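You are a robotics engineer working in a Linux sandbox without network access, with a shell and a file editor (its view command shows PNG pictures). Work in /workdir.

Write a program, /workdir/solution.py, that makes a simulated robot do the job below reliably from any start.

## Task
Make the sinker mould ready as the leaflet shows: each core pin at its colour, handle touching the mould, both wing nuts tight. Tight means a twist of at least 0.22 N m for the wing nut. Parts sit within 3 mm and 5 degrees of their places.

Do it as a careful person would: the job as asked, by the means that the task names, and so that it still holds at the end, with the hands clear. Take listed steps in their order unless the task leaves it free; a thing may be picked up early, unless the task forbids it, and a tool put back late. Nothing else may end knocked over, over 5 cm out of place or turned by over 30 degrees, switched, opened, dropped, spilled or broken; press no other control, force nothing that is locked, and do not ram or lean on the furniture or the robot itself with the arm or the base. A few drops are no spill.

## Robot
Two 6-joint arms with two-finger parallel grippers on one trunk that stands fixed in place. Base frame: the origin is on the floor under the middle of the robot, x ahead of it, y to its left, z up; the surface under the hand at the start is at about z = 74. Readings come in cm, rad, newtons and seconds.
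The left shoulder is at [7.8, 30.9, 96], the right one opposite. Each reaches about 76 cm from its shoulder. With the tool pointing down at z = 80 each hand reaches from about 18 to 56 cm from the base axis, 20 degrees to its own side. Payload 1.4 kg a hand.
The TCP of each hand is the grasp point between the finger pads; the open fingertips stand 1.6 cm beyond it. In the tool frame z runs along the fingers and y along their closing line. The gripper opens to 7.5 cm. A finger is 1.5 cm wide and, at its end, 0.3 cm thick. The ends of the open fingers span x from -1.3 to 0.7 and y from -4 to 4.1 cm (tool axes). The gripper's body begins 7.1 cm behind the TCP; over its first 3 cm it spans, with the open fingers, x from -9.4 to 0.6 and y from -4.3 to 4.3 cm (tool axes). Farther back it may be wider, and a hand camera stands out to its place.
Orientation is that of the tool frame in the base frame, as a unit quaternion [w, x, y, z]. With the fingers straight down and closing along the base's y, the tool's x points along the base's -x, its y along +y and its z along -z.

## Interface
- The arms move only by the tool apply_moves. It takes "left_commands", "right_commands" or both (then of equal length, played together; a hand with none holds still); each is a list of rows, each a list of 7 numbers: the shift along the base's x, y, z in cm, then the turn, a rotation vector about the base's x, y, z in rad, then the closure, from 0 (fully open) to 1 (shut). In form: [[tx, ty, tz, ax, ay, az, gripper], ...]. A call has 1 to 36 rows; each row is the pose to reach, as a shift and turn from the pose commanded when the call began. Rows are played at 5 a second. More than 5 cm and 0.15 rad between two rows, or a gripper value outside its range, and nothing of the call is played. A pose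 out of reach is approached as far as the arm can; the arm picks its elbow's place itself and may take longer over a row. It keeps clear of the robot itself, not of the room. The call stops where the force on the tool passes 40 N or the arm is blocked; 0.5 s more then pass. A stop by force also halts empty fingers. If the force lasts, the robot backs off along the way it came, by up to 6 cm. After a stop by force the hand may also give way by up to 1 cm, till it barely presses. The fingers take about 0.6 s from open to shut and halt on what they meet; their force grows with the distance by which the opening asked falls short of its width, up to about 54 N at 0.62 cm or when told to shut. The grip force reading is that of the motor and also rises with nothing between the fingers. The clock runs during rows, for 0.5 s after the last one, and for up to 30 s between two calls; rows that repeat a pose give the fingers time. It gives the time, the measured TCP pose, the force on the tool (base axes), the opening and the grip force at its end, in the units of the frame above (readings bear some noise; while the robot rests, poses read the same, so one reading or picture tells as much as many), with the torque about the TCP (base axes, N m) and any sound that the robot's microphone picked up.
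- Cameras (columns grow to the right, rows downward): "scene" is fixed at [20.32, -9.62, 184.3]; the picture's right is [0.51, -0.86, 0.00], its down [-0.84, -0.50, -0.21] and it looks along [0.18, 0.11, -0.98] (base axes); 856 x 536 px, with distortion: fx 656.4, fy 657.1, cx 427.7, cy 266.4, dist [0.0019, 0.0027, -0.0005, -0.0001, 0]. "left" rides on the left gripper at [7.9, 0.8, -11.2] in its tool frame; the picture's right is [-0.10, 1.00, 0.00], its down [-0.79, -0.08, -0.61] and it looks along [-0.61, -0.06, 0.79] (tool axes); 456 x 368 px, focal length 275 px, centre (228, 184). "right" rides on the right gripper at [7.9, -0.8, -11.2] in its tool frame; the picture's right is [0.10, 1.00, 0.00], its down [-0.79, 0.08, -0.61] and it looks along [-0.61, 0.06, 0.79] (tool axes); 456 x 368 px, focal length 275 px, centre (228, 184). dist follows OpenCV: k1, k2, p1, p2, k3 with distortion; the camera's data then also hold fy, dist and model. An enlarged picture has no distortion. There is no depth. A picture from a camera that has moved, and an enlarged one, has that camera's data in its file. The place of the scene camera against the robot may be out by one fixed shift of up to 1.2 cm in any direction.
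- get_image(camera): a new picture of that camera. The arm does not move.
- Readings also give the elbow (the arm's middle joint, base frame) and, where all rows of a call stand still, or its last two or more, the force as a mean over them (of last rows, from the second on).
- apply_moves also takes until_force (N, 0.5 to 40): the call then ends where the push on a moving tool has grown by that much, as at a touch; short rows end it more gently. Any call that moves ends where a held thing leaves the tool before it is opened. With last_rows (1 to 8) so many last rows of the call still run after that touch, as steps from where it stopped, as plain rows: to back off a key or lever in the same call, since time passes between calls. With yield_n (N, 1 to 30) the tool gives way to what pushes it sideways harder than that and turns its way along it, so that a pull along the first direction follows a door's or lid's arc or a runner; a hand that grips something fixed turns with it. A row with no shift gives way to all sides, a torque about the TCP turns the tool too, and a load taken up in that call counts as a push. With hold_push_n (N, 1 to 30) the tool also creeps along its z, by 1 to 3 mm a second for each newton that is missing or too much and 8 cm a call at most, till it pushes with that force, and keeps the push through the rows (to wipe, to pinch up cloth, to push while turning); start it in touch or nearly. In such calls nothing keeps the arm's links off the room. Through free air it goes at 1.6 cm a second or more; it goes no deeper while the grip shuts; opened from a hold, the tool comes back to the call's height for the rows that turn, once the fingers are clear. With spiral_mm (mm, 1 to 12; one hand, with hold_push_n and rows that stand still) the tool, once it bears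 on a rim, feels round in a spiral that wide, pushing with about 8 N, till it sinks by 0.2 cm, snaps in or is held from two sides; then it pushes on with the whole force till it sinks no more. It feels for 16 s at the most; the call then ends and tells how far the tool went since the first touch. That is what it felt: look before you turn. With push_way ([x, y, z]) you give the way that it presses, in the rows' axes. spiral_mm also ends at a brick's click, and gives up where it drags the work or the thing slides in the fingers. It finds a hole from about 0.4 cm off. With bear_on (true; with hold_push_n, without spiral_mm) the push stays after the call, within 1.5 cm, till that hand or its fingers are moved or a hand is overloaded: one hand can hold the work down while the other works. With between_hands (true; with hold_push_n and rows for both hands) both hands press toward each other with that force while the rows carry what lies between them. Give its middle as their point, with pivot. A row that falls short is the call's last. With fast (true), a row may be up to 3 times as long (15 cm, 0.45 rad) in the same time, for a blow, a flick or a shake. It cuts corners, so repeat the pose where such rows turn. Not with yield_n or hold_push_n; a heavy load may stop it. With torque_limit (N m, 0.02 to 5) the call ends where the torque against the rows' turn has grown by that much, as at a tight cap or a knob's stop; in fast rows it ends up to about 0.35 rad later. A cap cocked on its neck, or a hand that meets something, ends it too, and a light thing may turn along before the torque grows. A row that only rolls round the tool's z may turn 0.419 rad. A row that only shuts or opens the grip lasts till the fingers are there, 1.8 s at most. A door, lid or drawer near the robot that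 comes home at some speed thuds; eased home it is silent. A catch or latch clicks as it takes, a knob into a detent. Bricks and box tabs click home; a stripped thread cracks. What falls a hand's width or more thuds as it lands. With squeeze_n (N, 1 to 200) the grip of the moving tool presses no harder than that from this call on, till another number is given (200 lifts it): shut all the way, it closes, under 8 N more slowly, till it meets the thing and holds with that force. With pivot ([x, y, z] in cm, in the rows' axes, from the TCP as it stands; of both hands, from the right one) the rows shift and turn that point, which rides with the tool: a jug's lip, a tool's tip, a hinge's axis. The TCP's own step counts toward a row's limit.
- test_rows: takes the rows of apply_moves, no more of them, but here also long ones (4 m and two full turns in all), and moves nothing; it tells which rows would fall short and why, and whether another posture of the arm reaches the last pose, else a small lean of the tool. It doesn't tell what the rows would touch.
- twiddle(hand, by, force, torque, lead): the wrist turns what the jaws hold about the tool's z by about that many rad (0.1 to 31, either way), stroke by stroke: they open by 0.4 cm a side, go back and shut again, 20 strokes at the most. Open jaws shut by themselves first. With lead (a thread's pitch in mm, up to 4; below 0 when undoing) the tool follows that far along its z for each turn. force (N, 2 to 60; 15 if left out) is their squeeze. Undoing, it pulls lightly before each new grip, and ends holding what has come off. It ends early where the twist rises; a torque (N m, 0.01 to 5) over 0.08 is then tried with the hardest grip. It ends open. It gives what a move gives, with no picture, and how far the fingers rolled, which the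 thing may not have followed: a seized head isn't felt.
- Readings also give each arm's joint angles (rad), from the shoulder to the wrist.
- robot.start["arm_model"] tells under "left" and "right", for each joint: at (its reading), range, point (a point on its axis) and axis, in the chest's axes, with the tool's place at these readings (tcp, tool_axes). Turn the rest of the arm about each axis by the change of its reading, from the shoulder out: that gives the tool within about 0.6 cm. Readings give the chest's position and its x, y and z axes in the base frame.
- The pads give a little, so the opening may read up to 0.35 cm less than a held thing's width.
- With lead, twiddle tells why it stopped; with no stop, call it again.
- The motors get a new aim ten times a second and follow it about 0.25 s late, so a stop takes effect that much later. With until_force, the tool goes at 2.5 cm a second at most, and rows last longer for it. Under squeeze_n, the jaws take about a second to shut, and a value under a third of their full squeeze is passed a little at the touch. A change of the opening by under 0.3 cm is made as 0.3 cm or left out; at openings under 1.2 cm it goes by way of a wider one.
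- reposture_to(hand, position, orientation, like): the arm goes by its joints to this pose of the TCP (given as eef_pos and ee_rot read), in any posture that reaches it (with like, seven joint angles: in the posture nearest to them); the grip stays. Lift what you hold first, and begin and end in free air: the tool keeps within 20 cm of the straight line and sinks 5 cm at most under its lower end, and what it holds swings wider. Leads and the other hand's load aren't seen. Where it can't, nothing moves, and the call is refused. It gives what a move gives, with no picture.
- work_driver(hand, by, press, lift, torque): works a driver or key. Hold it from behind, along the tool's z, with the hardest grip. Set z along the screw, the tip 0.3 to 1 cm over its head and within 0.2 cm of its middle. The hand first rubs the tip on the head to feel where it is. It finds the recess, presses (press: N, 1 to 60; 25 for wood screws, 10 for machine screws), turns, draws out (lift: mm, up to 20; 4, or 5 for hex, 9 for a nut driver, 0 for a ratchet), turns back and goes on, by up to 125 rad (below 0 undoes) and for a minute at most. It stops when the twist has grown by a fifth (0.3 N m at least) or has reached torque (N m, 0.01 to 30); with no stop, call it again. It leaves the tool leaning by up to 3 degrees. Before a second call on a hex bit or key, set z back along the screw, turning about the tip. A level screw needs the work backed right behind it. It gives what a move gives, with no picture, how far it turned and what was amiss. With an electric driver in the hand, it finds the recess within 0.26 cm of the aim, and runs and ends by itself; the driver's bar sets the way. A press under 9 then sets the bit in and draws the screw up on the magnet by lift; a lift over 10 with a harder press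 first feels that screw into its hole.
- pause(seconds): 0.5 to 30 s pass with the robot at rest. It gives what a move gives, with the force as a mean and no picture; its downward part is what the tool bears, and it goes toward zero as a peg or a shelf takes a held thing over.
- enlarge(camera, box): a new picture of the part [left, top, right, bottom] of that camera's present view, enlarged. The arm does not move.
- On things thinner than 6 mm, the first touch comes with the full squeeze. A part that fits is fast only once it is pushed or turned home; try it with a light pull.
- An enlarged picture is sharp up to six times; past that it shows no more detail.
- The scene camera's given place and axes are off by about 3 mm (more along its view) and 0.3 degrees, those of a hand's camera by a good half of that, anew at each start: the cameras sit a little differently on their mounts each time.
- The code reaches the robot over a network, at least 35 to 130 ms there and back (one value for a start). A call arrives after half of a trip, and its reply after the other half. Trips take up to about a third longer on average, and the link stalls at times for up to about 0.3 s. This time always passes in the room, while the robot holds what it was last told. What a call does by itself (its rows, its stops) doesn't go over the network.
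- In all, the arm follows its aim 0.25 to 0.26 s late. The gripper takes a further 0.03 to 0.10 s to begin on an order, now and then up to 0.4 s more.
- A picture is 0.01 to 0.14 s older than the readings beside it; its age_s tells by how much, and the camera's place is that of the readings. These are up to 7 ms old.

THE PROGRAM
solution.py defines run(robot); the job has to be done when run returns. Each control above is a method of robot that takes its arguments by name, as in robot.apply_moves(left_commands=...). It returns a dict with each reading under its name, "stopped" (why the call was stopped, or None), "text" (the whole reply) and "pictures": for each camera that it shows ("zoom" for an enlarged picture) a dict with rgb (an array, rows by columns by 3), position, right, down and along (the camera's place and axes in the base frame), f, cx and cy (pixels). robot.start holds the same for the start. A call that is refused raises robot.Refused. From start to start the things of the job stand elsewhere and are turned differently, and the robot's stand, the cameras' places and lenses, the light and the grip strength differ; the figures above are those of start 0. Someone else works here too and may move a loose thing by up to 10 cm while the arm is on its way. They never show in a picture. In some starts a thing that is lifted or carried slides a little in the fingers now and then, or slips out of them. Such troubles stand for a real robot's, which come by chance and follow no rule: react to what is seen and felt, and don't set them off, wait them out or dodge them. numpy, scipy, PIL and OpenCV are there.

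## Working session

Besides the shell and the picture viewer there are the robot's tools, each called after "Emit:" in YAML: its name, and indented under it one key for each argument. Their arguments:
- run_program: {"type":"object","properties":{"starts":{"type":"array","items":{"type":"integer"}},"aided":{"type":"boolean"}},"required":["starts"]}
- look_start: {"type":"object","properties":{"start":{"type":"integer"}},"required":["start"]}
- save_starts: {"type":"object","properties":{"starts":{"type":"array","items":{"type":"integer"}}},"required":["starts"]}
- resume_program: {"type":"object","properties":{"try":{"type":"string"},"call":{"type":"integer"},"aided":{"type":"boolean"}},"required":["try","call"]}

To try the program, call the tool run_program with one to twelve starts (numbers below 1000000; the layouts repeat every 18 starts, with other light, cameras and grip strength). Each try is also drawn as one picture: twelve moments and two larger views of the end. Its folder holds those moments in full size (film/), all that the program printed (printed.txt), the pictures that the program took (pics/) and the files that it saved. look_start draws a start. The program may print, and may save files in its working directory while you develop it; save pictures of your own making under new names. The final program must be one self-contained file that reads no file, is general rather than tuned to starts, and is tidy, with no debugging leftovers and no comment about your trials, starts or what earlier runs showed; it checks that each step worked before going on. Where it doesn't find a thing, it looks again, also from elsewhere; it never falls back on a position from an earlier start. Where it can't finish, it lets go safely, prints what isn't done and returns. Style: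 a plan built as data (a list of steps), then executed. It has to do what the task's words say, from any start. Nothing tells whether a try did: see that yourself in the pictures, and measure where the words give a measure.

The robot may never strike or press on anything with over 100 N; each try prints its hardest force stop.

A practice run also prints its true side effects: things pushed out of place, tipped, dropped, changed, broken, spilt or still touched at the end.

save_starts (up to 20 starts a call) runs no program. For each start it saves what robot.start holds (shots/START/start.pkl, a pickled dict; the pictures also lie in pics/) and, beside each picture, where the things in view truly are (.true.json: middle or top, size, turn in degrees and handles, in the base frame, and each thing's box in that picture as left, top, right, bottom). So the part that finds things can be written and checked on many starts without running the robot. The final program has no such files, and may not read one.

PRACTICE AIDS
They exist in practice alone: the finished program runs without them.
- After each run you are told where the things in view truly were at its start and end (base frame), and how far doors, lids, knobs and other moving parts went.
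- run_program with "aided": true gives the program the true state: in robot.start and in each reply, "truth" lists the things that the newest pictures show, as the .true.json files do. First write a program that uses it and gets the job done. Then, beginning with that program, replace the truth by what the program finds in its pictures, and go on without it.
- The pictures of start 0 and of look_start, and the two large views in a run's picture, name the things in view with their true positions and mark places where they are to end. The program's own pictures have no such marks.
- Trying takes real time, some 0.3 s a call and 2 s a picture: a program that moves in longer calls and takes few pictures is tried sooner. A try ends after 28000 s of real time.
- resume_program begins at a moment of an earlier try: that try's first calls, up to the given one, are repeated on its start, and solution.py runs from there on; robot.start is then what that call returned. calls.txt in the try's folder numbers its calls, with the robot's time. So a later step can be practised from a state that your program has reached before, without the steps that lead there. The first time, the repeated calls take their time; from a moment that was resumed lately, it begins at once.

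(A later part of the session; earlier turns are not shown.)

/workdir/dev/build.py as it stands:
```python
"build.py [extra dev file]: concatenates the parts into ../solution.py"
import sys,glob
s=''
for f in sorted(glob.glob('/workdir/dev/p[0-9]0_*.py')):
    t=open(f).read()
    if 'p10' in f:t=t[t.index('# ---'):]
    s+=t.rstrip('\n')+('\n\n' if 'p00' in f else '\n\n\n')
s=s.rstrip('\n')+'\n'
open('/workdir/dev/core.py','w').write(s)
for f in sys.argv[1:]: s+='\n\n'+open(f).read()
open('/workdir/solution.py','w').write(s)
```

```bash
cd /workdir/dev; cat p70_parts.py p80_work.py
```

```text
# ---------------------------------------------------------------- loose parts and how to hold them

FLIP = frame(R=rot(EX * math.pi))
SPINS = [frame(R=rot(EZ * a)) for a in np.radians(np.arange(0, 360, 15))]
PAINTS = {'red': vec(1, -1.5, 0.5, 0, 0), 'yellow': BRASS, 'blue': vec(-1, 0, 1, 0, 0)}

# A pinch: the point between the pads and the closing direction in the part's frame, the width there,
# the depths to which the fingertips may pass that point, and a cost.
Pinch = namedtuple('Pinch', 'point closing width depths cost')
Kind = namedtuple('Kind', 'name shape look mass rests pinches leans', defaults=[[]])


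def all_round(point, width, depths):
    return [Pinch(vec(*point), S[:3, 1], width, depths, 0) for S in SPINS]


def resting(shape, tilt, roll=0.0):
    """The shape's pose on a level surface at z = 0, tipped about its x axis and rolled about its z (degrees)."""
    R = rot(EX * rad(tilt)) @ rot(EZ * rad(roll))
    return frame((0, 0, -(shape.points @ R[2]).min()), R)


def top_pinches():
    pinches = []
    for slant in np.radians([0, 8, -8, 14, -14, 19, -19, 24, -24, 29, -29]):
        c, s = math.cos(slant), abs(math.sin(slant))
        depth = abs(2.8 * s - 0.7 * c) + 0.5 if slant else 0.55
        cost = 0.6 + 3 * abs(abs(slant) - rad(14)) if slant else 0
        pinches += [Pinch(vec(0, 0, 0.7), way * rot(EX * slant)[:, 1], 5.6 * c + 1.4 * s, (depth,), cost) for way in (-1, 1)]
    return pinches


def nut_pinches():
    hub = [Pinch(vec(0, 0, 0.65), way * rot(EZ * rad(a))[:, 1], 1.66, (0.55,), abs(a) / 60) for a in (0, 12, -12, 24, -24) for way in (-1, 1)]
    tips = [Pinch(vec(0, 0, 1.27), way * rot(EZ * rad(a))[:, 0], 4.12, (0.9, 0.65, 0.42), 1.5 + abs(a) / 10) for a in (0, 8, -8) for way in (-1, 1)]
    return hub + tips


KINDS = {
    'dowel': Kind('dowel', DOWEL, BRASS, 0.02, [resting(DOWEL, 0), resting(DOWEL, 90)],
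                  all_round((0, 0, 0.85), 1.0, (0.7, 0.42)) + all_round((0, 0, -0.85), 1.0, (0.7, 0.42))),
    'washer': Kind('washer', WASHER, GREY, 0.01, [resting(WASHER, 0)], all_round((0, 0, 0), 2.2, (0.6, 0.42, 0.2))),
    'nut': Kind('nut', NUT, BRASS, 0.02, [resting(NUT, *a) for a in ((0, 0), (90, 0), (90, 20), (90, -20), (128, 0))], nut_pinches(),
                [resting(NUT, tilt, roll) for tilt in (22, 45, 68, 110, 150) for roll in range(0, 180, 30)] + [resting(NUT, 180)]),
    'top': Kind('top', TOP, GREY, 0.54, [resting(TOP, 0)], top_pinches()),
    **{colour + ' pin': Kind('pin', shape, PAINTS[colour], 0.01, [resting(shape, 93)], all_round((0, 0, -1.35), 1.44, (0.65, 0.45)))
       for colour, shape in PINS.items()}}

STOCK = {name: 1 if name == 'top' else 2 for name in KINDS}


class Part:
    """A loose thing. Its pose is kept against a fixture's, so that it follows corrections of that."""

    def __init__(self, name, anchor, T, spread):
        self.name, self.kind, self.shape, self.home = name, KINDS[name], KINDS[name].shape, False
        self.put(anchor, T, spread)

    def put(self, anchor, T, spread):
        self.anchor, self.local, self.spread = anchor, inv(anchor.T) @ T, spread

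    @property
    def T(self):
        return self.anchor.T @ self.local

    def middle(self):
        return apply(self.T, self.shape.solids[0].middle)


Sighting = namedtuple('Sighting', 'T spread quality count')


def sight(view, others, shape, T, spread, reach=0.0):
    """Fits a part in a view, looking for it up to reach cm to the side."""
    start = None
    if reach:
        pixels = reach * view.f / norm(T[:3, 3] - view.camera[:3, 3])
        start = slide(view, shape, T, pixels, others, max(1.0, pixels / 16))[0]
    fitted = fit([view], shape, T, spread, others, (10, 6, 4, 3, 3), start, 0.4 if shape.radius < 10 else 0.05)
    return Sighting(fitted.T, np.linalg.inv(np.linalg.inv(spread) + fitted.information), fitted.quality, fitted.count)


def likely_poses(kind, at):
    """Poses in which a part may lie with its middle over a point of a level surface."""
    poses = []
    for rest in kind.rests + kind.leans:
        rest = shifted(rest, -apply(rest, kind.shape.solids[0].middle) * (1, 1, 0))
        upright = abs(rest[2, 2]) > 0.99 and kind.name in ('dowel', 'washer')
        poses += [frame(at) @ spin @ rest for spin in SPINS[:1 if upright else None]]
    return poses


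def tool_for(point, closing, lean, depth):
    """The tool frame that holds a point between the pads, leaning about the closing direction.

    The lowest corner of the fingertips passes the point by depth."""
    down = unit(closing * closing[2] - EZ)
    z = rot(-closing * lean) @ down
    s, c = abs(math.sin(lean)), math.cos(lean)
    x = max(0.0, FINGER_FRONT - depth / (s + c)) * min(1.0, abs(lean) / rad(20))
    in_tool = vec(math.copysign(x, lean), 0, FINGER[0, 0] - (depth - (FINGER_FRONT - x) * s) / c)
    R = np.array([np.cross(closing, z), closing, z]).T
    return frame(point - R @ in_tool, R)


def way_out(T):
    """The steepest way up that leads along the fingers' faces."""
    return unit(EZ - T[:3, 1] * T[2, 1])


def shifted(T, by):
    return frame(T[:3, 3] + by, T)


def strain(arm, T):
    """How awkward a tool frame is for the arm; infinite where it can't take it."""
    q = inverse(arm.hand, T)[0]
    if q[2] < rad(-62):
        return math.inf
    q = q - arm.error()
    if (q < LOWEST + 0.05).any() or (q > HIGHEST - 0.02).any() or q[2] < rad(-55):
        return math.inf
    return (max(0, -32 - deg(q[2])) / 15) ** 2 + (tilt_of(T @ FLIP) / rad(35)) ** 2 + (q[5] / rad(110)) ** 4 + (q[4] / rad(50)) ** 2


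def clearance(T, width, things, floor=TABLE):
    """The least distance of the hand from the table and from (shape, frame) pairs."""
    skin = gripper_skin(round(width, 1))
    P = apply(T, skin[:, :3])
    least = P[:, 2] - floor
    low = P[:, 2] < TABLE + 9
    for shape, at in things:
        if norm(at[:3, 3] - T[:3, 3]) < shape.radius + 16:
            least[low] = np.minimum(least[low], shape.distances(at, P[low]))
    return float((least - skin[:, 3]).min())


def crowding(T, width, things, spare):
    """The cost of the hand's nearness to things, and the opening to use: the widest that has as much room."""
    options = []
    for extra in spare:
        opening = min(width + extra, JAWS)
        room = clearance(T, opening, things)
        options.append((math.inf if room < -0.04 else 3 * max(0.0, 0.4 - room) + 0.4 * (spare[0] - extra), opening))
        if room > 0.4:
            break
    return min(options)


Move = namedtuple('Move', 'cost arm pick width opening goal release')
HOVER = 3.5


def placings(arm, held, goals, width, things):
    """The best of the goal frames for a part held so (its frame in the tool's): cost, goal, opening to let go."""
    ranked = []
    for i, (goal, cost) in enumerate(goals):
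        T = goal @ inv(held)
        cost += strain(arm, T)
        if cost < math.inf and T[2, 2] < -0.55:
            ranked.append((cost + (math.inf if strain(arm, shifted(T, 0.6 * HOVER * EZ)) == math.inf else 0), i, T))
    best = (math.inf, None, None)
    for cost, i, T in sorted(ranked, key=lambda r: r[:2]):
        if cost >= best[0]:
            break
        crowd, opening = crowding(T, width, things, (1.4, 0.8))
        middle = goals[i][0][:3, 3]
        sightline = middle + np.outer(np.arange(2, 6, 0.4), unit(apply(T, arm.eye()[:3, 3]) - middle))
        crowd += 2 * max(0.0, 0.6 - min(shape.distances(at, sightline).min() for shape, at in things))
        if cost + crowd < best[0]:
            best = (cost + crowd, goals[i][0], opening)
    return best


def best_move(arms, kind, pose, goals, things, bound=math.inf):
    """The cheapest way for one of the arms to take a part from its pose to one of the (frame, cost) goals."""
    picks = []
    for pinch in kind.pinches:
        closing = pose[:3, :3] @ pinch.closing
        if abs(closing[2]) > 0.65:
            continue
        for lean in np.radians([-35, -25, -12, 0, 8, 16, 24, 30, 36, 42]):
            for rank, depth in enumerate(pinch.depths):
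                T = tool_for(apply(pose, pinch.point), closing, lean, depth)
                for arm in arms:
                    cost = strain(arm, T) + pinch.cost + 0.5 * rank
                    if cost < bound and T[2, 2] < -0.6:
                        picks.append((cost, len(picks), arm, T, pinch))
    best, known = None, {}
    for cost, _, arm, T, pinch in sorted(picks, key=lambda p: p[:2]):
        if cost >= bound:
            break
        held = inv(T) @ pose
        key = (arm.hand, pinch.width, *np.round(held[:3, :3] if kind.name == 'top' else held[:3, 2], 2).ravel(), *np.round(held[:3, 3], 1))
        if key not in known:
            known[key] = placings(arm, held, goals, pinch.width, things), held
        cost += known[key][0][0]
        if cost >= bound or strain(arm, shifted(T, HOVER * way_out(T))) == math.inf:
            continue
        if clearance(T, pinch.width + 0.2, [(kind.shape, pose)], 0) < -0.02:
            continue
        crowd, opening = crowding(T, pinch.width, things, (2.4, 1.7, 1.1))
        if cost + crowd < bound:
            (_, goal, release), like = known[key]
            bound = cost + crowd
            best = Move(bound, arm, T, pinch.width, opening, goal @ inv(like) @ held, release)
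    return best
# ---------------------------------------------------------------- looking at the bench

SURVEY = ((44, 20, 99, -15, 15), (44, 40, 99, 10, 15), (36, 42, 98, 15, 3), (37, 16, 98, -25, 3))
LOOK_AGAIN = ((50, 30, 97, 0, 22), (44, 8, 95, -35, 20), (38, 50, 97, 35, 10), (28, 28, 95, 0, 0), (28, 8, 93, -45, 0))
PARK = (27, 48, 97, 30, 5)
TRAVEL = 87.0
LEAFLET = Shape([box((-24, 24), (19, 60), (-BLOCK, 30))])


class Bench:
    """The arms, and what is known of the things before them."""

    def __init__(self, robot):
        self.robot, self.belief = robot, Belief()
        self.arms = {hand: Arm(robot, self.belief, hand) for hand in SIDE}
        self.mould = Fixture(self.belief, 'mould', MOULD, TABLE + BLOCK)
        self.pin_board = Fixture(self.belief, 'pin board', PIN_BOARD, TABLE)
        self.clamp_board = Fixture(self.belief, 'clamp board', CLAMP_BOARD, TABLE)
        self.fixtures = (self.mould, self.pin_board, self.clamp_board)
        self.parts, self.active, self.holding, self.held = [], None, None, None

    def things(self, but=None):
        """(shape, frame) of all that is known, bar one thing and what is in the hand."""
        known = [f for f in self.fixtures if f.found] + [p for p in self.parts if p is not self.holding]
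        return [(thing.shape, thing.T) for thing in known if thing is not but]

    def obstacles(self, but=None):
        return self.things(but) + [(LEAFLET, self.mould.T)] * self.mould.found

    def in_view(self, arm, but=None):
        """All that may hide a thing from the arm's camera."""
        carried_along = [(self.holding.shape, arm.tool() @ self.held)] if self.holding not in (None, but) else []
        return [arm.gripper()] + carried_along + self.things(but)

    def first_solid(self, points, but=None):
        """The first of the points that lies in the table or in one of the large things."""
        inside = [shape.distances(T, points) <= 0 for shape, T in self.things(but) if shape.radius > 10]
        return points[np.any(inside + [points[:, 2] <= TABLE], axis=0).argmax()]

    def floor_under(self, point, but=None):
        """The height of the surface under a point."""
        column = np.outer(np.arange(TABLE + 4.625, TABLE - 0.1, -0.05), EZ) + point * (1, 1, 0)
        return float(np.median([self.first_solid(column + 0.6 * S[:3, 0], but)[2] for S in SPINS[::5]])) + 0.025

    def nearest_fixture(self, point):
        return min((f for f in self.fixtures if f.found), key=lambda f: norm(f.T[:3, 3] - point))

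    # Getting about.

    def raised(self, arm, T):
        """T at travelling height, drawn in toward the shoulder as far as it has to be."""
        T = shifted(T, max(0.0, TRAVEL - T[2, 3]) * EZ)
        inward = unit((shoulder(arm.hand) - T[:3, 3]) * (1, 1, 0))
        for d in (0, 0.7, 1.5, 2.5, 4):
            if strain(arm, shifted(T, d * inward)) < math.inf:
                return shifted(T, d * inward)
        return T

    def park(self, arm):
        arm.swing_to(self.raised(arm, arm.tool()), posed(arm.hand, *PARK))
        if self.active is arm:
            self.active = None

    def travel(self, arm, T):
        """Brings the arm to T over everything, once the other arm is out of the way."""
        if self.active not in (None, arm):
            self.park(self.active)
        self.active = arm
        start = arm.tool()
        way = gap(T, start)
        near = norm(way[:2]) < 1.5 and norm(way[3:]) < 0.2
        via = [self.raised(arm, end) for end in (start, T) if end[2, 3] < TRAVEL - 0.5 and not near]
        if not arm.swing_to(*via, T):
            arm.resync()
            raise Trouble('the arm met something on its way')

    def vantage(self, arm, point, distance, bearing=0.0):
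        """A tool frame from which the camera has a clear view of a point, turned by about bearing degrees."""
        to = point - shoulder(arm.hand)
        options = []
        for turn, lean, far in itertools.product((0, 20, -20), (0, 10, 20, 30, 40), (0, 3, 7, 12)):
            R = rot(EZ * (math.atan2(to[1], to[0]) + rad(bearing + turn))) @ rot(-EY * rad(lean)) @ DOWN
            T = frame(point - R @ (arm.eye()[:3, 3] + (distance + far) * vec(-0.35, 0, 0.94)), R)
            if T[2, 3] > TABLE + 9.5:
                options.append((strain(arm, T) + far / 4 + abs(turn) / 20, len(options), T))
        for cost, _, T in sorted(options, key=lambda option: option[:2]):
            if cost < math.inf and clearance(T, arm.width, self.obstacles()) > 1:
                return cost, T
        return math.inf, None

    def go_and_see(self, point, distance, bearing=0.0, arm=None):
        """Takes a picture of a point with the arm that does it best, and returns that arm."""
        options = [(*self.vantage(a, point, distance, bearing), a) for a in ([arm] if arm else self.arms.values())]
        cost, T, arm = min(options, key=lambda option: option[0] + (option[2] is not self.active))
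        if cost == math.inf:
            raise Trouble('no view of %s' % np.round(point))
        self.travel(arm, T)
        self.look(arm)
        return arm

    # Fixtures.

    def look(self, arm, close=None):
        """Takes a picture, and corrects the belief by the fixtures in it. Tells which of them it saw.

        close is a point and a size for an enlarged picture as well."""
        views = [arm.picture()] + ([arm.zoom(*close)] if close else [])
        arm.views, seen = views, []
        for fixture in sorted(self.fixtures, key=lambda f: norm(f.T[:3, 3] - arm.tool()[:3, 3])):
            if fixture.found and (not seen or arm.tool()[2, 3] > TRAVEL):
                fitted = fixture.measure(arm, views, self.in_view(arm, fixture))
                if fitted and fitted.quality > 0.55:
                    fixture.accept(arm, fitted)
                    seen.append(fixture)
        return seen

    def survey(self, arm, poses):
        """Pictures from above, each with a mask of what the hand hides."""
        pictures = []
        for pose in poses:
            self.travel(arm, posed(arm.hand, *pose))
            self.look(arm)
            arm.check_mount(arm.wide)
            view = arm.wide.moved(arm.camera())
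            pictures.append((view, cv2.dilate(silhouette(view, *arm.gripper()), np.ones((7, 7)))))
        return pictures

    def locate(self, fixture, arm, pictures):
        """Finds a fixture in the pictures and makes sure of it from nearer by."""
        taken = [f.T for f in self.fixtures if f.found and f is not fixture]
        guesses = [sketch_search(view, hidden, SKETCHES[fixture.name], fixture.z, taken) for view, hidden in pictures]
        for _, guess in sorted(guesses, key=lambda g: -g[0])[:3]:
            fixture.found = False
            self.travel(arm, self.vantage(arm, guess[:3, 3], 36)[1])
            view = arm.picture()
            hidden = cv2.dilate(silhouette(view, *arm.gripper()), np.ones((7, 7)))
            guess = sketch_search(view, hidden, SKETCHES[fixture.name], fixture.z, taken)[1]
            fits = []
            for turn in (0, 4, -4, 8, -8):
                fixture.forget(guess @ flat(0, 0, 0, rad(turn)))
                fits.append(fixture.measure(arm, [view], self.in_view(arm, fixture)))
            fitted = max(filter(None, fits), key=lambda f: f.quality * math.sqrt(f.count), default=None)
            if fitted and fitted.quality > 0.55 and fitted.count > 90:
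                fixture.forget(fitted.T)
                fixture.accept(arm, fitted)
                return True
        return False

    def calibrate(self, arm, fixture):
        """Looks at a fixture from several sides."""
        for x, distance, bearing in ((0, 30, 40), (6, 19, 0), (0, 26, -40), (-6, 19, 10)):
            self.go_and_see(apply(fixture.T, (x, 0, 0)), distance, bearing, arm)

    # Loose parts.

    def add_part(self, name, T, spread):
        self.parts.append(Part(name, self.nearest_fixture(T[:3, 3]), T, spread))
        return self.parts[-1]

    def settled(self, part, seen):
        """The sighting, put right by the surface that the part rests on if it lies in a pose of rest."""
        T, floor = seen.T, self.floor_under(apply(seen.T, part.shape.solids[0].middle), part)
        for rest in part.kind.rests:
            for up in rest[2, :3] * np.array([(1, 1, 1), (-1, -1, 1)] + [(1, 1, -1)] * (part.name in ('dowel', 'washer'))):
                tip = rotvec(turn_between(T[:3, :3] @ up, EZ))
                miss = vec(floor + rest[2, 3] - T[2, 3], tip[0], tip[1])
                S = seen.spread[2:5, 2:5] + np.diag([0.12, rad(2), rad(2)]) ** 2
                if miss @ np.linalg.solve(S, miss) < 12:
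                    gain = seen.spread[:, 2:5] @ np.linalg.inv(S)
                    return seen._replace(T=nudge(T, gain @ miss), spread=seen.spread - gain @ seen.spread[2:5])
        return seen

    def close_up(self, arm, part):
        view = arm.zoom(part.middle(), 2 * part.shape.radius + 2.5) if part.shape.radius < 10 else arm.wide.moved(arm.camera())
        return view, self.in_view(arm, part)

    def observe(self, arm, part, reach=0.7):
        """Corrects a part's pose from where the arm last looked. Tells whether the part is there."""
        view, others = self.close_up(arm, part)
        seen = sight(view, others, part.shape, part.T, part.spread + part.anchor.doubt(arm, part.middle()), reach)
        if seen.quality < 0.55 or seen.count < 20:
            return False
        part.put(part.anchor, *self.settled(part, seen)[:2])
        return True

    def leads(self, pictures, look, wanted=None):
        """Points of surfaces over which something of a look shows, bar known things; the most striking first."""
        found = []
        for view, hidden in pictures:
            for part in self.parts:
                if part.kind.look is look and part is not wanted:
                    hidden = hidden | cv2.dilate(silhouette(view, part.shape, part.T), np.ones((9, 9)))
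            for strength, pixel in spots(view, hidden, look):
                ray = view.on_level(pixel, TABLE + 0.8) - view.camera[:3, 3]
                point = self.first_solid(view.camera[:3, 3] - 0.8 * EZ + np.outer(np.linspace(0.5, 1.01, 120), ray), wanted)
                x, y, _ = apply(inv(self.mould.T), point)
                printed = LEAFLET.distances(self.mould.T, point[None] + EZ)[0] < 0 or (abs(x) < 10 and abs(y + 6.8) < 2.2)
                if not printed and 20 < point[0] < 82 and abs(point[1]) < 72:
                    found.append((strength, point))
        points = []
        for _, point in sorted(found, key=lambda f: -f[0]):
            if all(norm((point - other)[:2]) > 3 for other in points):
                points.append(point)
        return points

    def recognise(self, point, names):
        """Looks at a point from two sides, and gives the part of one of these names that lies there, or None."""
        arm, views, guesses = None, [], []
        for bearing in (28, -28):
            arm = self.go_and_see(point, 18, bearing, arm)
            size = 2 * max(KINDS[name].shape.radius for name in names) + 4.5
            views.append((arm.zoom(point + 0.8 * EZ, size), self.in_view(arm)))
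            ranked = [(score, name, T) for name in names
                      for score, T in match(views[-1][0], KINDS[name].shape, KINDS[name].look, likely_poses(KINDS[name], point), 2.2)]
            guesses += [(name, T, len(views) - 1) for _, name, T in sorted(ranked, key=lambda r: -r[0])[:10]]
            if not guesses:
                return None
            point = apply(guesses[0][1], KINDS[guesses[0][0]].shape.solids[0].middle)
            point[2] = self.floor_under(point)
        best, found = 0.0, None
        for name, T, first in guesses:
            shape, seen, fits = KINDS[name].shape, Sighting(T, spread_of((1.0, 1.0, 0.5), 15), 0, 0), []
            for turn, reach in enumerate((0.2, 1.3, 1.0, 1.0)):
                seen = sight(*views[(first + turn) % 2], shape, seen.T, seen.spread + spread_of(0.15, 0.5), reach)
                fits.append(seen)
            score = fits[2].quality * fits[3].quality
            if score > 0.3 and score * (fits[2].count + fits[3].count) ** 0.5 > best:
                best, found = score * (fits[2].count + fits[3].count) ** 0.5, (name, seen)
        if found is None:
            return None
        part = self.add_part(found[0], found[1].T, found[1].spread)
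        part.put(part.anchor, *self.settled(part, found[1])[:2])
        return part

    def loose(self, name):
        return [part for part in self.parts if part.name == name and not part.home]

    def hunt(self, name, count, near):
        """Searches the bench, beginning near a point, till so many loose parts of this name are known."""
        look = KINDS[name].look
        names = [other for other in KINDS if KINDS[other].look is look and sum(p.name == other for p in self.parts) < STOCK[other]]
        for poses in (SURVEY, LOOK_AGAIN):
            for arm in sorted(self.arms.values(), key=lambda a: -SIDE[a.hand] * near[1]):
                for point in self.leads(self.survey(arm, poses), look)[:5] if len(self.loose(name)) < count else []:
                    if all(norm((point - p.middle())[:2]) > 2 for p in self.parts if p.kind.look is look):
                        self.recognise(point, names)
                    if len(self.loose(name)) >= count:
                        return
        if len(self.loose(name)) < count:
            raise Trouble('a %s could not be found' % name)

    def expect(self, arm, name, T, spread):
        """The part, if it shows where it is kept."""
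        part = self.add_part(name, T, spread)
        if not self.observe(arm, part):
            self.parts.remove(part)

    def stock_pins(self):
        board = self.pin_board
        for slots in (SLOTS[:3], SLOTS[3:]):
            arm = self.go_and_see(board.T[:3, :3] @ vec(slots[1][0, 3], -2, 2) + board.T[:3, 3], 24, arm=self.arms['left'])
            for slot in slots:
                handle = apply(board.T @ slot, np.outer(np.linspace(-2.5, -0.6, 9), EZ))
                colour = paint_at(arm.wide.moved(arm.camera()), handle)
                if colour:
                    self.expect(arm, colour + ' pin', board.T @ slot, spread_of((0.1, 0.3, 0.1), 2, board.T))
        arm = self.go_and_see(apply(board.T, (0, 6, 2)), 22, arm=self.arms['left'])
        for at in HOLDERS:
            self.expect(arm, 'dowel', board.T @ frame(at + 1.4 * EZ), spread_of((0.08, 0.08, 0.03), 2))

    def stock_clamps(self):
        board = self.clamp_board
        arm = self.go_and_see(apply(board.T, (-3, 1, 2)), 30, arm=self.arms['right'])
        self.expect(arm, 'top', board.T @ TOP_REST, spread_of((0.4, 0.4, 0.1), (0.5, 0.5, 2)))
        for at in WASHER_PEGS:
            self.expect(arm, 'washer', board.T @ frame(at), spread_of(0.1, 1))

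    def read_labels(self):
        """The colour of each groove's label."""
        for bearing in (0, 25, -25):
            arm = self.go_and_see(apply(self.mould.T, (0, -5, -2)), 26, bearing)
            face = np.array([(x, y, 0) for x in np.linspace(-1.1, 1.1, 9) for y in (-0.55, -0.3, 0, 0.3)])
            colours = [paint_at(arm.wide.moved(arm.camera()), apply(self.mould.T, label_place(i) + face)) for i in range(6)]
            if all(colours):
                return colours
        raise Trouble('the labels could not be read')
```

```bash
cd /workdir/dev; cat p90_hands.py p92_nuts.py common.py dbg.py nutx.py x2.py x3.py x4.py t4.py
```

```text
# ---------------------------------------------------------------- picking up and putting down

class Lost(Trouble):
    """A part is not where it was thought to be."""


SLIP = spread_of((0.3, 0.03, 0.3), (1.5, 9, 3))


class Hands(Bench):
    """Moves parts about."""

    def plan_move(self, part, goals, arms=None):
        return best_move(arms or list(self.arms.values()), part.kind, part.T, goals, self.obstacles(part))

    def pick(self, part, move):
        """Takes the part as the move says, and lifts it."""
        arm, held = move.arm, inv(move.pick) @ part.T
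        out = way_out(move.pick)
        clear = (apply(part.T, part.shape.points) @ out).max() - (apply(move.pick, arm.gripper()[0].points) @ out).min() + 0.4
        arm.closure = 1 - move.opening / JAWS
        self.travel(arm, shifted(move.pick, max(HOVER, clear + 1) * out))
        for height in (clear, 0.25, None):
            self.look(arm)
            if not self.observe(arm, part, 0.9 if height == clear else 0.3):
                raise Lost('the %s is not where it was' % part.name)
            target = part.T @ inv(held)
            if height is not None:
                arm.line_to(shifted(target, height * out), 0.8)
            if height != 0.25:
                arm.settle(shifted(target, (height or 0) * out), (0, 0, 1), 0.1, 0.3 if height else 0.1, 2.5)
        arm.grip(0)
        if not -0.45 < arm.width - move.width < 0.25:
            width = arm.width
            self.let_go(arm, move.opening)
            raise Lost('the fingers closed to %.1f cm on the %s' % (width, part.name))
        self.holding, self.held = part, self.gripped(inv(arm.tool()) @ part.T, held)
        self.play = spread_of((0.08, 0.03, 0.08), (1, 3, 2))
        arm.payload = part.kind.mass
        arm.line_to(shifted(arm.tool(), HOVER * EZ), 0.7, free=False)
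        self.look(arm)
        self.check_hold(arm)

    @staticmethod
    def gripped(before, planned):
        """Where the closing fingers bring a part: it keeps its place along their faces."""
        miss = gap(before, planned)
        return nudge(planned, miss * (1, 0, 1, 0, 1, 0))

    def check_hold(self, arm):
        """Measures how the part sits in the hand."""
        part, tool = self.holding, arm.tool()
        part.put(part.anchor, tool @ self.held, part.spread)
        view, others = self.close_up(arm, part)[0].moved(arm.eye()), [(shape, inv(tool) @ T) for shape, T in self.in_view(arm, part)]
        firm = sight(view, others, part.shape, self.held, self.play + spread_of(0.01, 0.2))
        slid = sight(view, others, part.shape, self.held, self.play + SLIP, 0.8)
        seen = slid if slid.quality > firm.quality + 0.08 else firm
        if seen.quality < 0.4 or arm.width < 0.3:
            raise Lost('the %s has left the fingers' % part.name)
        self.held, self.play = seen.T, seen.spread

    def let_go(self, arm, opening):
        """Opens the fingers and draws them off."""
        if self.holding:
            T = arm.tool() @ self.held
            self.holding.put(self.nearest_fixture(T[:3, 3]), T, spread_of(0.25, 6))
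        self.holding, arm.payload = None, 0.0
        arm.aim_here()
        arm.grip(opening)
        arm.line_to(shifted(arm.tool(), HOVER * way_out(arm.tool())), 0.8, free=False)
        arm.resync()

    def placed(self, arm):
        """The held part's frame in the mould's."""
        return inv(self.mould.T) @ arm.tool() @ self.held

    def watch(self, arm, point):
        """Measures the mould round one of its points, and the part in the hand."""
        self.look(arm, (apply(self.mould.T, point), 9))
        self.check_hold(arm)

    def align(self, arm, goal, point, height, across=0.05, turn=1.5):
        """Brings the part so high over its goal on the mould that lowering the shoulder will land it there.

        point is the point of the mould at which that counts most."""
        pulses = 0
        for _ in range(5):
            self.watch(arm, point)
            tip = apply(self.held @ inv(goal), point)
            way = arm.descent(tip)
            target = shifted(self.mould.T @ goal @ inv(self.held), way * height / way[2])
            miss = gap(target, arm.tool())
            if norm(miss[:3]) > 1.1 or miss[2] > 0.5 * height or pulses == 8:
                arm.line_to(shifted(target, 0.4 * EZ), 0.6, free=miss[2] < 0)
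            pulses = arm.settle(target, tip, across, 0.16, turn, way)
            if norm(miss[:3]) < 0.4 and not pulses:
                return

    def touched(self, arm, point, sunk):
        """The part has come down on a surface that it seems to be so far under: it must be nearer to the camera."""
        sightline = unit(apply(inv(arm.tool()) @ self.mould.T, point) - arm.eye()[:3, 3])
        rise = -(arm.tool()[:3, :3] @ sightline)[2]
        self.held = shifted(self.held, sightline * float(np.clip(-sunk * rise / (rise ** 2 + 0.01), -0.5, 0.5)))

    def engage(self, arm, entry, point, depth):
        """Lowers the part from its entry pose into a hole or over a stud, by depth or more."""
        for attempt in range(10):
            aside = 0.07 * (attempt > 2) * vec(math.cos(2.4 * attempt), math.sin(2.4 * attempt), 0)
            self.align(arm, shifted(entry, aside), point + aside, 0.35)
            log('over', where(self, arm), tru(self.holding.name))
            arm.feel(2)
            log('dip', where(self, arm), tru(self.holding.name))
            for _ in range(4):
                before = self.placed(arm)[2, 3]
                if before > entry[2, 3] - depth:
                    arm.feel(2, 2.5)
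                    log('wiggled', where(self, arm), tru(self.holding.name))
                if before - self.placed(arm)[2, 3] < 0.1:
                    break
            self.watch(arm, point)
            sunk = entry[2, 3] - self.placed(arm)[2, 3]
            log('sunk', sunk, where(self, arm))
            if sunk > depth - 0.15:
                return
            self.touched(arm, point, sunk)
        raise Trouble('the %s would not go on' % self.holding.name)

    def sink(self, arm, goal):
        """Lowers a part that is on its studs, till it is at its goal or goes no farther."""
        for _ in range(8):
            left = self.placed(arm)[2, 3] - goal[2, 3]
            if left < 0.15:
                return
            arm.line_to(self.mould.T @ shifted(goal, max(0.0, left - 0.7) * EZ) @ inv(self.held), 0.2, free=False)
            log('sink', where(self, arm), tru(self.holding.name))
            if self.placed(arm)[2, 3] - goal[2, 3] > left - 0.15:
                arm.feel(3, 2)
                log('sinkw', where(self, arm), tru(self.holding.name))
                if self.placed(arm)[2, 3] - goal[2, 3] > left - 0.15:
                    return
# ---------------------------------------------------------------- screwing the wing nuts

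NOTCH = rad(6)
PITCH = 0.125


def hub_grip(nut, heading, lean):
    """The tool frame that holds an upright nut by its hub."""
    return tool_for(nut[:3, 3] + 0.65 * EZ, rot(EZ * heading)[:, 1], lean, 0.45)


class Wrench:
    """The strokes that an arm can make round a stud. A heading is counted in notches."""

    def __init__(self, arm, seat, things):
        self.arm, self.sweeps, self.leeway = arm, {}, {}
        for lean in np.radians([0, 8, 15, 22, 28, 34, 40, 46]):
            grips = [hub_grip(seat, k * NOTCH, lean) for k in range(60)]
            free = [strain(arm, T) < math.inf and clearance(T, 2.0, things) > 0.05 for T in grips]
            self.sweeps[lean] = [next(n for n in range(61) if n == 60 or not free[k - n]) - 1 for k in range(60)]
            self.leeway[lean] = [k for k in range(-7, 8)
                                 if clearance(hub_grip(np.eye(4), k * NOTCH, lean), 1.75, [(NUT, np.eye(4))], -1) > 0]

    def strokes(self, wings):
        """(notches to turn, heading, lean) of the strokes that can begin with the wings at a heading."""
        return [(sweeps[(wings + half + off) % 60], wings + half + off, lean)
                for lean, sweeps in self.sweeps.items() for half in (0, 30) for off in self.leeway[lean]]

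    def longest(self, wings):
        return max(self.strokes(wings), key=lambda s: min(s[0], 32) - 4 * abs(s[2] - rad(15)) - 0.3 * abs(wrap(s[1] - wings, 30)))

    def worth(self):
        """The mean number of notches to a stroke, or 0 where the wings can get out of reach."""
        turns = [self.longest(wings)[0] for wings in range(30)]
        return float(np.mean(turns)) * (min(turns) > 0)
import pickle,time,traceback
np.set_printoptions(precision=2,suppress=True,linewidth=170)
exec(open('/workdir/dev/dbg.py').read())
def stock(B,right=True):
    for a in B.arms.values(): a.resync();B.park(a)
    for h,F in(('right',(B.mould,B.clamp_board)),('left',(B.pin_board,))):
        a=B.arms[h];P=B.survey(a,SURVEY)
        for f in F:
            ok=B.locate(f,a,P);log(f.name,ok,f.T[:2,3],round(deg(yaw_of(f.T)),1));B.calibrate(a,f)
        if h=='right': B.labels=B.read_labels();B.stock_clamps()
        else: B.calibrate(a,B.mould);B.stock_pins()
    B.hunt('dowel',2,B.pin_board.T[:3,3]);B.hunt('nut',2,B.clamp_board.T[:3,3])
    for p in B.parts:log(p.name,p.middle().round(1),round(deg(tilt_of(p.T))),round(deg(yaw_of(p.T))))
class Pk(pickle.Pickler):
    def persistent_id(s,o):
        if o is STATE.get('robot'):return 'robot'
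        return CONST.get(id(o))
def consts():
    c={'MOULD':MOULD,'PB':PIN_BOARD,'CB':CLAMP_BOARD}
    for k,v in KINDS.items():c['k'+k]=v;c['s'+k]=v.shape
    return c
CONST={id(v):k for k,v in consts().items()}
def save(B,tag=''):
    STATE['robot']=B.robot;V=[(a,a.__dict__.pop('wide',0),a.__dict__.pop('views',0),a.__dict__.pop('reply')) for a in B.arms.values()]
    Pk(open(f"ck{STATE['calls']}.pkl",'wb')).dump((B.__dict__|{'arms':{h:a.__dict__ for h,a in B.arms.items()}},B.active and B.active.hand) if 0 else plain(B));log('CHECKPOINT',tag)
    for a,w,v,r in V:a.wide,a.views,a.reply=w,v,r
def plain(B):
    fx=list(B.fixtures)
    return dict(x=B.belief.x,P=B.belief.P,arms={h:{k:v for k,v in a.__dict__.items() if k not in('robot','belief')} for h,a in B.arms.items()},
      parts=[dict(p.__dict__,anchor=fx.index(p.anchor)) for p in B.parts],active=B.active and B.active.hand,holding=B.holding and B.parts.index(B.holding),
      rest={k:v for k,v in B.__dict__.items() if k not in('robot','belief','arms','mould','pin_board','clamp_board','fixtures','parts','active','holding')},calls=STATE['calls'])
def load(robot,cls,f):
    class U(pickle.Unpickler):
        def persistent_load(s,k):return consts()[k]
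    d=U(open(f,'rb')).load();st=robot.start;robot.start=pickle.load(open('/workdir/shots/0/start.pkl','rb'));B=cls(robot);robot.start=st
    B.belief.x,B.belief.P=d['x'],d['P'];STATE['calls']=d['calls']
    for h,a in B.arms.items():a.__dict__.update(d['arms'][h])
    for f in B.fixtures:f.found=True
    for q in d['parts']:
        p=Part.__new__(Part);p.__dict__.update(q);p.anchor=B.fixtures[q['anchor']];B.parts.append(p)
    B.active=B.arms.get(d['active']);B.holding=None if d['holding'] is None else B.parts[d['holding']];B.__dict__.update(d['rest'])
    return B
def tru(name,B=None,near=None):
    "true centre in the true mould frame"
    tr=STATE['truth'];m=([t for t in tr if t['name']=='sinker mould'] or [t for t in STATE['truth0'] if t['name']=='sinker mould'])[0];M=flat(*m['centre'][:2],77,rad(m['yaw']))@frame((0,2.1,0))
    return [(apply(inv(M),t['centre']).round(2).tolist(),t['tilt'],round(t['yaw']-m['yaw'])) for t in tr if name in t['name'] and norm(apply(inv(M),t['centre']))<16]
def mv(m): return m and f'{m.arm.hand} cost {m.cost:.1f} lean {deg(tilt_of(m.pick@FLIP)):.0f} w {m.width:.1f} open {m.opening:.1f} rel {m.release:.1f} goal lean {deg(tilt_of(m.goal@inv(inv(m.pick)@m.part)@FLIP)) if 0 else 0}'
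def where(B,a): 
    T=inv(B.mould.T)@a.tool()@B.held;return f'{T[:3,3]} z-axis {T[:3,2]} F {a.force}'
# development hooks: everything verbose goes to log.txt, overlays to ov/
import os,builtins
LOG=open('log.txt','w');T0=time.time();STATE={'calls':0,'ov':0,'truth':[],'rec':[]}
def log(*a): builtins.print(f"[{STATE['calls']} {time.time()-T0:.0f}s]",*a,file=LOG,flush=True)
def hook(robot):
    os.makedirs('ov',exist_ok=True);STATE['truth0']=robot.start.get('truth')
    for name in('apply_moves','get_image','enlarge','reposture_to','pause','twiddle'):
        def wrap_(f,name=name):
            def g(**k):
                r=f(**k);STATE['calls']+=1
                if r.get('truth'):STATE['truth']=r['truth']
                ex=[l for l in r['text'].split('\n') if l and not l.startswith(('left_','right_','chest','time_s','left joints','right joints'))]
                if ex and name not in('get_image','enlarge'): log('  !',name,' / '.join(ex)[:300])
                STATE['rec'].append((name,k,{a:b for a,b in r.items() if a not in('text','pictures')}))
                return r
            return g
        setattr(robot,name,wrap_(getattr(robot,name)))
def overlay(views,shape,T,others,tag):
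    ims=[]
    for v in views:
        im=v.rgb[...,::-1].copy()
        for w in v.project(apply(T,edges(v,shape,T,others)[:,:3])): cv2.circle(im,tuple(int(x) for x in (w-.5)*16),9,(0,255,0),-1,cv2.LINE_AA,4)
        ims.append(im)
    STATE['ov']+=1;im=np.hstack(ims);cv2.putText(im,f"{STATE['calls']} {tag}",(3,360),0,.5,(0,255,255),1)
    cv2.imwrite(f"ov/{STATE['calls']:04d}_{STATE['ov']:03d}.jpg",im,[cv2.IMWRITE_JPEG_QUALITY,90])
_measure=Fixture.measure
def measure(self,arm,views,others):
    f=_measure(self,arm,views,others)
    if f:
        d=gap(f.T,self.T);log('  fix',self.name,arm.hand,f'q {f.quality:.2f} n {f.count}',d[:3],np.degrees(d[3:]))
        overlay([v.moved(arm.camera()) for v in views],self.shape,f.T,others,f'{self.name} {f.quality:.2f}')
    return f
Fixture.measure=measure
def finish():
    pickle.dump(STATE['rec'],open('rec.pkl','wb'));builtins.print('calls',STATE['calls'],'real %.0f s'%(time.time()-T0),'cpu %.0f'%time.process_time())
_sight=sight
QUIET=[False]
def sight(view,others,shape,T,spread,reach=0.0):
    s=_sight(view,others,shape,T,spread,reach)
    if not QUIET[0]:
        d=gap(s.T,T);log(f'  sight q {s.quality:.2f} n {s.count}',d[:3],np.degrees(d[3:]).round(1),'sd',np.sqrt(np.diag(s.spread))[:3]);overlay([view],shape,s.T,others,f'{s.quality:.2f}')
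    return s
_rec=Bench.recognise
def recognise(self,point,names):
    QUIET[0]=True;V=[];z={h:a.zoom for h,a in self.arms.items()}
    for h,a in self.arms.items(): a.zoom=lambda *x,h=h:(V.append(z[h](*x)),V[-1])[1]
    t=time.process_time();p=_rec(self,point,names);QUIET[0]=False
    for a in self.arms.values(): del a.zoom
    log('recognise',point,'->',p and (p.name,p.middle(),round(deg(tilt_of(p.T))),round(deg(yaw_of(p.T)))),'cpu %.1f'%(time.process_time()-t))
    overlay(V,p.shape if p else DOWEL,p.T if p else frame(point),[],p.name if p else 'none')
    return p
Bench.recognise=recognise
def true_parts(B,names=None):
    "compare with truth in the mould's frame"
    tr=STATE['truth'];m=[t for t in tr if t['name']=='sinker mould']
    return [(t['name'],t['centre'],t['yaw'],t['tilt']) for t in tr if not names or any(n in t['name'] for n in names)]
exec(open('/workdir/dev/common.py').read())
def nut(B,a,p,side):
    pt=STUDS[side]+3*EZ;B.look(a,(apply(B.mould.T,pt),9));v=a.zoom(apply(B.mould.T,pt),7);o=B.in_view(a,p);z=(inv(B.mould.T)@p.T)[2,3]
    QUIET[0]=True;S=[sight(v,o,NUT,B.mould.T@flat(*STUDS[side][:2],z,y),spread_of((.04,.04,.3),(1,1,8)),.3) for y in np.radians(np.arange(0,180,15))];QUIET[0]=False
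    s=max(S,key=lambda s:s.quality*s.count);p.put(B.mould,s.T,s.spread);overlay([v],NUT,s.T,o,'nut');T=inv(B.mould.T)@s.T
    return f'q {s.quality:.2f} {T[:3,3]} yaw {deg(yaw_of(T))%180:.0f} tilt {deg(tilt_of(T)):.1f} {tru("nut")}'
def spin(B,a,side,ang,force,n=None):
    c=apply(B.mould.T,STUDS[side]);T=a.tool();n=n or int(abs(ang)/.12)+1
    path=[a.joints_for(frame(c)@frame(R=rot(EZ*ang*(i+1)/n))@frame(-c)@T) for i in range(n)]
    aims=[];last=a.q
    for q in path:
        pace=np.clip((q-last)/rad(.25),-1,1);aims.append(a.holding(q)+pace*a.drag[(pace>0).astype(int),range(6)]+a.offset_for(-EZ*force,q=q));last=q
    a.play(aims+[aims[-1]]*2)
def jt(a): return f'aim-q {np.degrees(a.aim-a.q)} T {a.torque} w {a.width} q6 {deg(a.q[5]):.0f}'
exec(open('/workdir/dev/common.py').read())
def run(robot):
  hook(robot)
  try:
    B=load(robot,Hands,'/workdir/runs/016_start14/ck116.pkl')
    for side in('left','right'):
        G=[frame(HOLES[side]+0.6*EZ)@f@S for f in(np.eye(4),FLIP) for S in SPINS]
        t=time.process_time();ms=[(B.plan_move(p,[(B.mould.T@g,0) for g in G]),p) for p in B.loose('dowel')];log([mv(m) for m,p in ms],time.process_time()-t)
        m,p=min([x for x in ms if x[0]],key=lambda x:x[0].cost);a=m.arm;entry=shifted(inv(B.mould.T)@m.goal,0.8*EZ)
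        B.pick(p,m);log('picked',a.width,B.held[:3,3])
        B.travel(a,shifted(B.mould.T@entry@inv(B.held),2.5*EZ))
        B.engage(a,entry,HOLES[side],0.65)
        B.let_go(a,m.release);p.put(B.mould,shifted(B.mould.T@entry,-1.6*EZ),spread_of(.05,1));B.look(a);log('end',B.observe(a,p),apply(inv(B.mould.T),p.middle()),tru('dowel'));p.home=True
    save(B,'dowels')
    for i in range(6):
        seat=frame((GROOVES[i],-2.8,0),turn_between(EZ,EY))
        ms=[(B.plan_move(p,[(B.mould.T@seat@S,0) for S in SPINS]),p) for p in B.loose(B.labels[i]+' pin')];log([mv(m) for m,p in ms])
        m,p=min([x for x in ms if x[0]],key=lambda x:x[0].cost);a=m.arm;goal=shifted(inv(B.mould.T)@m.goal,-0.3*EY);pt=vec(GROOVES[i],0,0)
        B.pick(p,m);log('picked',a.width,B.held[:3,3]);T_=lambda:[t for t in tru(B.labels[i]) if abs(t[0][0]-GROOVES[i])<1.5]
        B.travel(a,shifted(B.mould.T@goal@inv(B.held),2.5*EZ))
        B.align(a,goal,pt,0.45,0.05,(2,2,0.6));log('over',where(B,a),T_())
        a.feel(2);log('dip',where(B,a),T_());a.feel(1.5,1.5);B.watch(a,pt);log('wig',where(B,a),T_())
        base=a.holding(a.q);push=a.offset_for(B.mould.T[:3,:3]@vec(0,3,-1));a.play([base+np.sign(push)*a.drag.mean(0)*(abs(push)>rad(.1))+push*t for t in(.2,.4,.6,.8,1,1,1)])
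        B.watch(a,pt);log('pushed',where(B,a),T_())
        B.let_go(a,m.release);B.look(a);log('end',B.observe(a,p),(inv(B.mould.T)@p.T)[:3,2:].T.ravel(),T_());p.home=True
    save(B,'pins')
  except Exception: print(traceback.format_exc()[-600:])
  finish()
exec(open('/workdir/dev/common.py').read())
def run(robot):
  hook(robot)
  try:
    B=load(robot,Hands,'/workdir/runs/018_start14/ck589.pkl')
    p=B.loose('top')[0];m=B.plan_move(p,[(B.mould.T@frame(0.8*EZ),0)]);log(mv(m),(inv(p.T)@m.pick)[:3]);a=m.arm
    B.pick(p,m);log('picked',a.width,B.held[:3,3],a.force)
    entry=frame(STUD_TOP*EZ)
    B.travel(a,shifted(B.mould.T@entry@inv(B.held),2.5*EZ));save(B,'top over')
    al=B.align;B.align=lambda arm,g,pt,h:al(arm,g,pt,h+.15,0.06,(1,1,0.3))
    B.engage(a,entry,STUD_TOP*EZ,0.8);del B.align
    B.sink(a,frame(0.6*EZ));B.watch(a,0*EZ);log('down',where(B,a),tru('top'))
    B.let_go(a,m.release);B.look(a);log('end',B.observe(a,p),(inv(B.mould.T)@p.T)[:3,2:].T.ravel(),tru('top'));p.home=True;p.put(B.mould,B.mould.T,spread_of(.03,.2))
    save(B,'top')
    for side in SIDE:
        G=[frame(STUDS[side]+2.6*EZ)@f@S for f in(np.eye(4),FLIP) for S in SPINS]
        ms=[(B.plan_move(p,[(B.mould.T@g,0) for g in G]),p) for p in B.loose('washer')];log([mv(m) for m,p in ms])
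        m,p=min([x for x in ms if x[0]],key=lambda x:x[0].cost);a=m.arm;entry=shifted(inv(B.mould.T)@m.goal,0.9*EZ)
        B.pick(p,m);log('picked',a.width,B.held[:3,3])
        B.travel(a,shifted(B.mould.T@entry@inv(B.held),2.5*EZ))
        B.engage(a,entry,STUDS[side]+STUD_TOP*EZ,0.65)
        B.let_go(a,m.release);p.put(B.mould,shifted(B.mould.T@entry,-1.9*EZ),spread_of(.05,1));B.look(a);log('end',B.observe(a,p),apply(inv(B.mould.T),p.middle()),tru('washer'));p.home=True
    save(B,'washers')
  except Exception: print(traceback.format_exc()[-600:])
  finish()
exec(open('/workdir/dev/common.py').read())
def nut(B,a,p,side):
    pt=STUDS[side]+3*EZ;B.look(a,(apply(B.mould.T,pt),9));v=a.zoom(apply(B.mould.T,pt),7);o=B.in_view(a,p);z=(inv(B.mould.T)@p.T)[2,3]
    QUIET[0]=True;S=[sight(v,o,NUT,B.mould.T@flat(*STUDS[side][:2],z,y),spread_of((.04,.04,.3),(1,1,8)),.3) for y in np.radians(np.arange(0,180,15))];QUIET[0]=False
    s=max(S,key=lambda s:s.quality*s.count);p.put(B.mould,s.T,s.spread);overlay([v],NUT,s.T,o,'nut');T=inv(B.mould.T)@s.T
    return f'q {s.quality:.2f} {T[:3,3]} yaw {deg(yaw_of(T))%180:.0f} tilt {deg(tilt_of(T)):.1f} {tru("nut")}'
def spin(B,a,side,ang,force,n=None):
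    c=apply(B.mould.T,STUDS[side]);T=a.tool();n=n or int(abs(ang)/.12)+1
    path=[a.joints_for(frame(c)@frame(R=rot(EZ*ang*(i+1)/n))@frame(-c)@T) for i in range(n)]
    aims=[];last=a.q
    for q in path:
        pace=np.clip((q-last)/rad(.25),-1,1);aims.append(a.holding(q)+pace*a.drag[(pace>0).astype(int),range(6)]+a.offset_for(-EZ*force,q=q));last=q
    a.play(aims+[aims[-1]]*2)
def jt(a): return f'aim-q {np.degrees(a.aim-a.q)} T {a.torque} w {a.width} q6 {deg(a.q[5]):.0f}'
def run(robot):
  hook(robot)
  try:
    B=load(robot,Hands,'/workdir/runs/021_start14/ck822.pkl');side='right';a=B.arms['right'];p=[q for q in B.parts if q.name=='nut' and q.anchor is B.mould][0]
    def grab():
        Ts=[tool_for(apply(p.T,(0,0,.65)),w*p.T[:3,1]*(1,1,0)/norm(p.T[:2,1]),0,.55) for w in(1,-1)]
        T=min(Ts,key=lambda T:inverse('right',T)[0][5] if strain(a,T)<math.inf else 9);log('grab',np.degrees(inverse('right',T)[0]))
        a.closure=1-4.8/JAWS;B.travel(a,shifted(T,2.5*EZ));B.look(a);a.line_to(shifted(T,.3*EZ),.6);a.settle(T,(0,0,1),.1,.1,2);a.grip(0);log('gripped',jt(a))
    grab()
    for k in range(5):spin(B,a,side,rad(-15),0);log('turn',jt(a),tru('nut'))
    spin(B,a,side,rad(15),0);log('back',jt(a),tru('nut'));spin(B,a,side,rad(15),0);log('back',jt(a),tru('nut'))
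    for k in range(3):
        r=a.read(robot.twiddle(hand='right',by=6.28,lead=1.25));log('tw',r['time_s'],np.degrees(a.q),a.width,tru('nut'))
    a.aim=a.q;a.closure=1-a.width/JAWS;B.let_go(a,4.8);log('end',nut(B,a,p,side))
  except Exception: print(traceback.format_exc()[-600:])
  finish()
from dv import *
B=Hands(Fake(pickle.load(open('../shots/0/start.pkl','rb'))))
for s in(14,2,6,8,12,15,13):
    m=[t for t in truth(s) if t['name']=='sinker mould'][0];M=flat(*m['centre'][:2],77,rad(m['yaw']))@frame((0,2.1,0))
    for k in SIDE:
        th=[(MOULD,M),(TOP,M),(NUT,M@frame(STUDS['left' if k=='right' else 'right']+2.5*EZ))]+[(PINS['red'],M@frame((x,-2.8,0),turn_between(EZ,EY))) for x in GROOVES]
        t=time.time();W=max((Wrench(a,M@frame(STUDS[k]+1.8*EZ),th) for a in B.arms.values()),key=Wrench.worth)
        print(s,k,W.arm.hand,round(W.worth(),1),[(W.longest(w)[0],round(deg(W.longest(w)[2]))) for w in range(0,30,3)],round(time.time()-t,1))
print({round(deg(l)):(v[0],v[-1]) for l,v in W.leeway.items()})
```

```bash
cd /workdir/dev; sed -i 's/p\[0-9\]0_/p[0-9][0-9]_/' build.py; python build.py; cat dv.py; timeout 550 ./r t4.py
```

```text
"dev helpers on top of core"
import pickle,time,json,glob
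from core import *
np.set_printoptions(precision=2,suppress=True,linewidth=170)
def draw(v,items,sc=1,crop=None,others=()):
    im=cv2.resize(v.rgb[...,::-1],None,fx=sc,fy=sc,interpolation=cv2.INTER_CUBIC).copy()
    for sh,T in items:
        for w in v.project(apply(T,edges(v,sh,T,others)[:,:3])): cv2.circle(im,tuple(int(x) for x in (w*sc-.5)*16),10,(0,255,0),-1,cv2.LINE_AA,4)
    return im
def grid(ims,cols,out='/tmp/m.png'):
    H=max(i.shape[0] for i in ims);W=max(i.shape[1] for i in ims);M=np.zeros((-(-len(ims)//cols)*H,cols*W,3),np.uint8)
    for k,i in enumerate(ims): M[k//cols*H:k//cols*H+i.shape[0],k%cols*W:k%cols*W+i.shape[1]]=i
    cv2.imwrite(out,M)
def truth(s):
    tr={}
    for f in glob.glob(f'/workdir/shots/{s%18}/pics/*.true.json'):
        d=json.load(open(f));d=d if isinstance(d,list) else d.get('things',d)
        for t in d: tr[t['name'],tuple(t['centre'])]=t
    return list(tr.values())
class Fake:
    def __init__(s,start): s.start=start
14 left left 28.5 [(27, 15), (30, 15), (32, 15), (32, 15), (35, 15), (36, 15), (37, 8), (18, 15), (21, 15), (24, 15)] 0.5
14 right right 28.3 [(20, 8), (23, 8), (26, 8), (29, 8), (32, 8), (32, 15), (33, 15), (36, 15), (36, 15), (17, 8)] 0.4
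2 left left 21.7 [(24, 28), (27, 28), (28, 22), (28, 22), (28, 22), (9, 28), (12, 28), (15, 28), (18, 28), (21, 28)] 0.4
2 right right 28.6 [(20, 15), (23, 15), (26, 15), (29, 15), (32, 15), (32, 15), (34, 15), (37, 15), (37, 15), (17, 15)] 0.4
6 left left 23.3 [(23, 15), (26, 15), (29, 15), (31, 15), (31, 15), (31, 15), (11, 15), (14, 15), (17, 15), (20, 15)] 0.4
6 right right 20.0 [(14, 15), (17, 15), (20, 15), (23, 15), (26, 15), (27, 15), (27, 15), (27, 15), (8, 15), (11, 15)] 0.3
8 left left 20.7 [(21, 28), (24, 28), (27, 28), (27, 28), (27, 28), (27, 28), (9, 28), (12, 28), (15, 28), (18, 28)] 0.3
8 right right 17.0 [(12, 28), (15, 28), (18, 28), (21, 28), (24, 40), (24, 40), (24, 40), (23, 34), (6, 28), (9, 28)] 0.3
12 left left 16.8 [(20, 34), (23, 34), (23, 34), (24, 46), (24, 46), (5, 34), (8, 34), (11, 34), (14, 34), (17, 34)] 0.3
12 right right 17.7 [(14, 34), (17, 34), (20, 34), (23, 34), (24, 34), (24, 34), (24, 34), (5, 34), (8, 34), (11, 34)] 0.3
15 left left 17.7 [(20, 28), (23, 28), (24, 34), (24, 34), (24, 34), (5, 28), (8, 28), (11, 28), (14, 28), (17, 28)] 0.3
15 right right 18.0 [(13, 28), (16, 28), (19, 28), (22, 28), (25, 40), (25, 40), (25, 40), (24, 34), (7, 28), (10, 28)] 0.3
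13 left left 0.0 [(11, 46), (11, 46), (-1, 15), (-1, 15), (-1, 15), (-1, 15), (-1, 15), (5, 46), (8, 46), (11, 46)] 0.2
13 right left -0.0 [(-1, 15), (-1, 15), (-1, 15), (-1, 15), (-1, 15), (-1, 15), (-1, 15), (-1, 15), (-1, 15), (-1, 15)] 0.2
{0: (-3, 3), 8: (-4, 4), 15: (-4, 4), 22: (-4, 4), 28: (-5, 5), 34: (-5, 5), 40: (-4, 4), 46: (-4, 4)}
```

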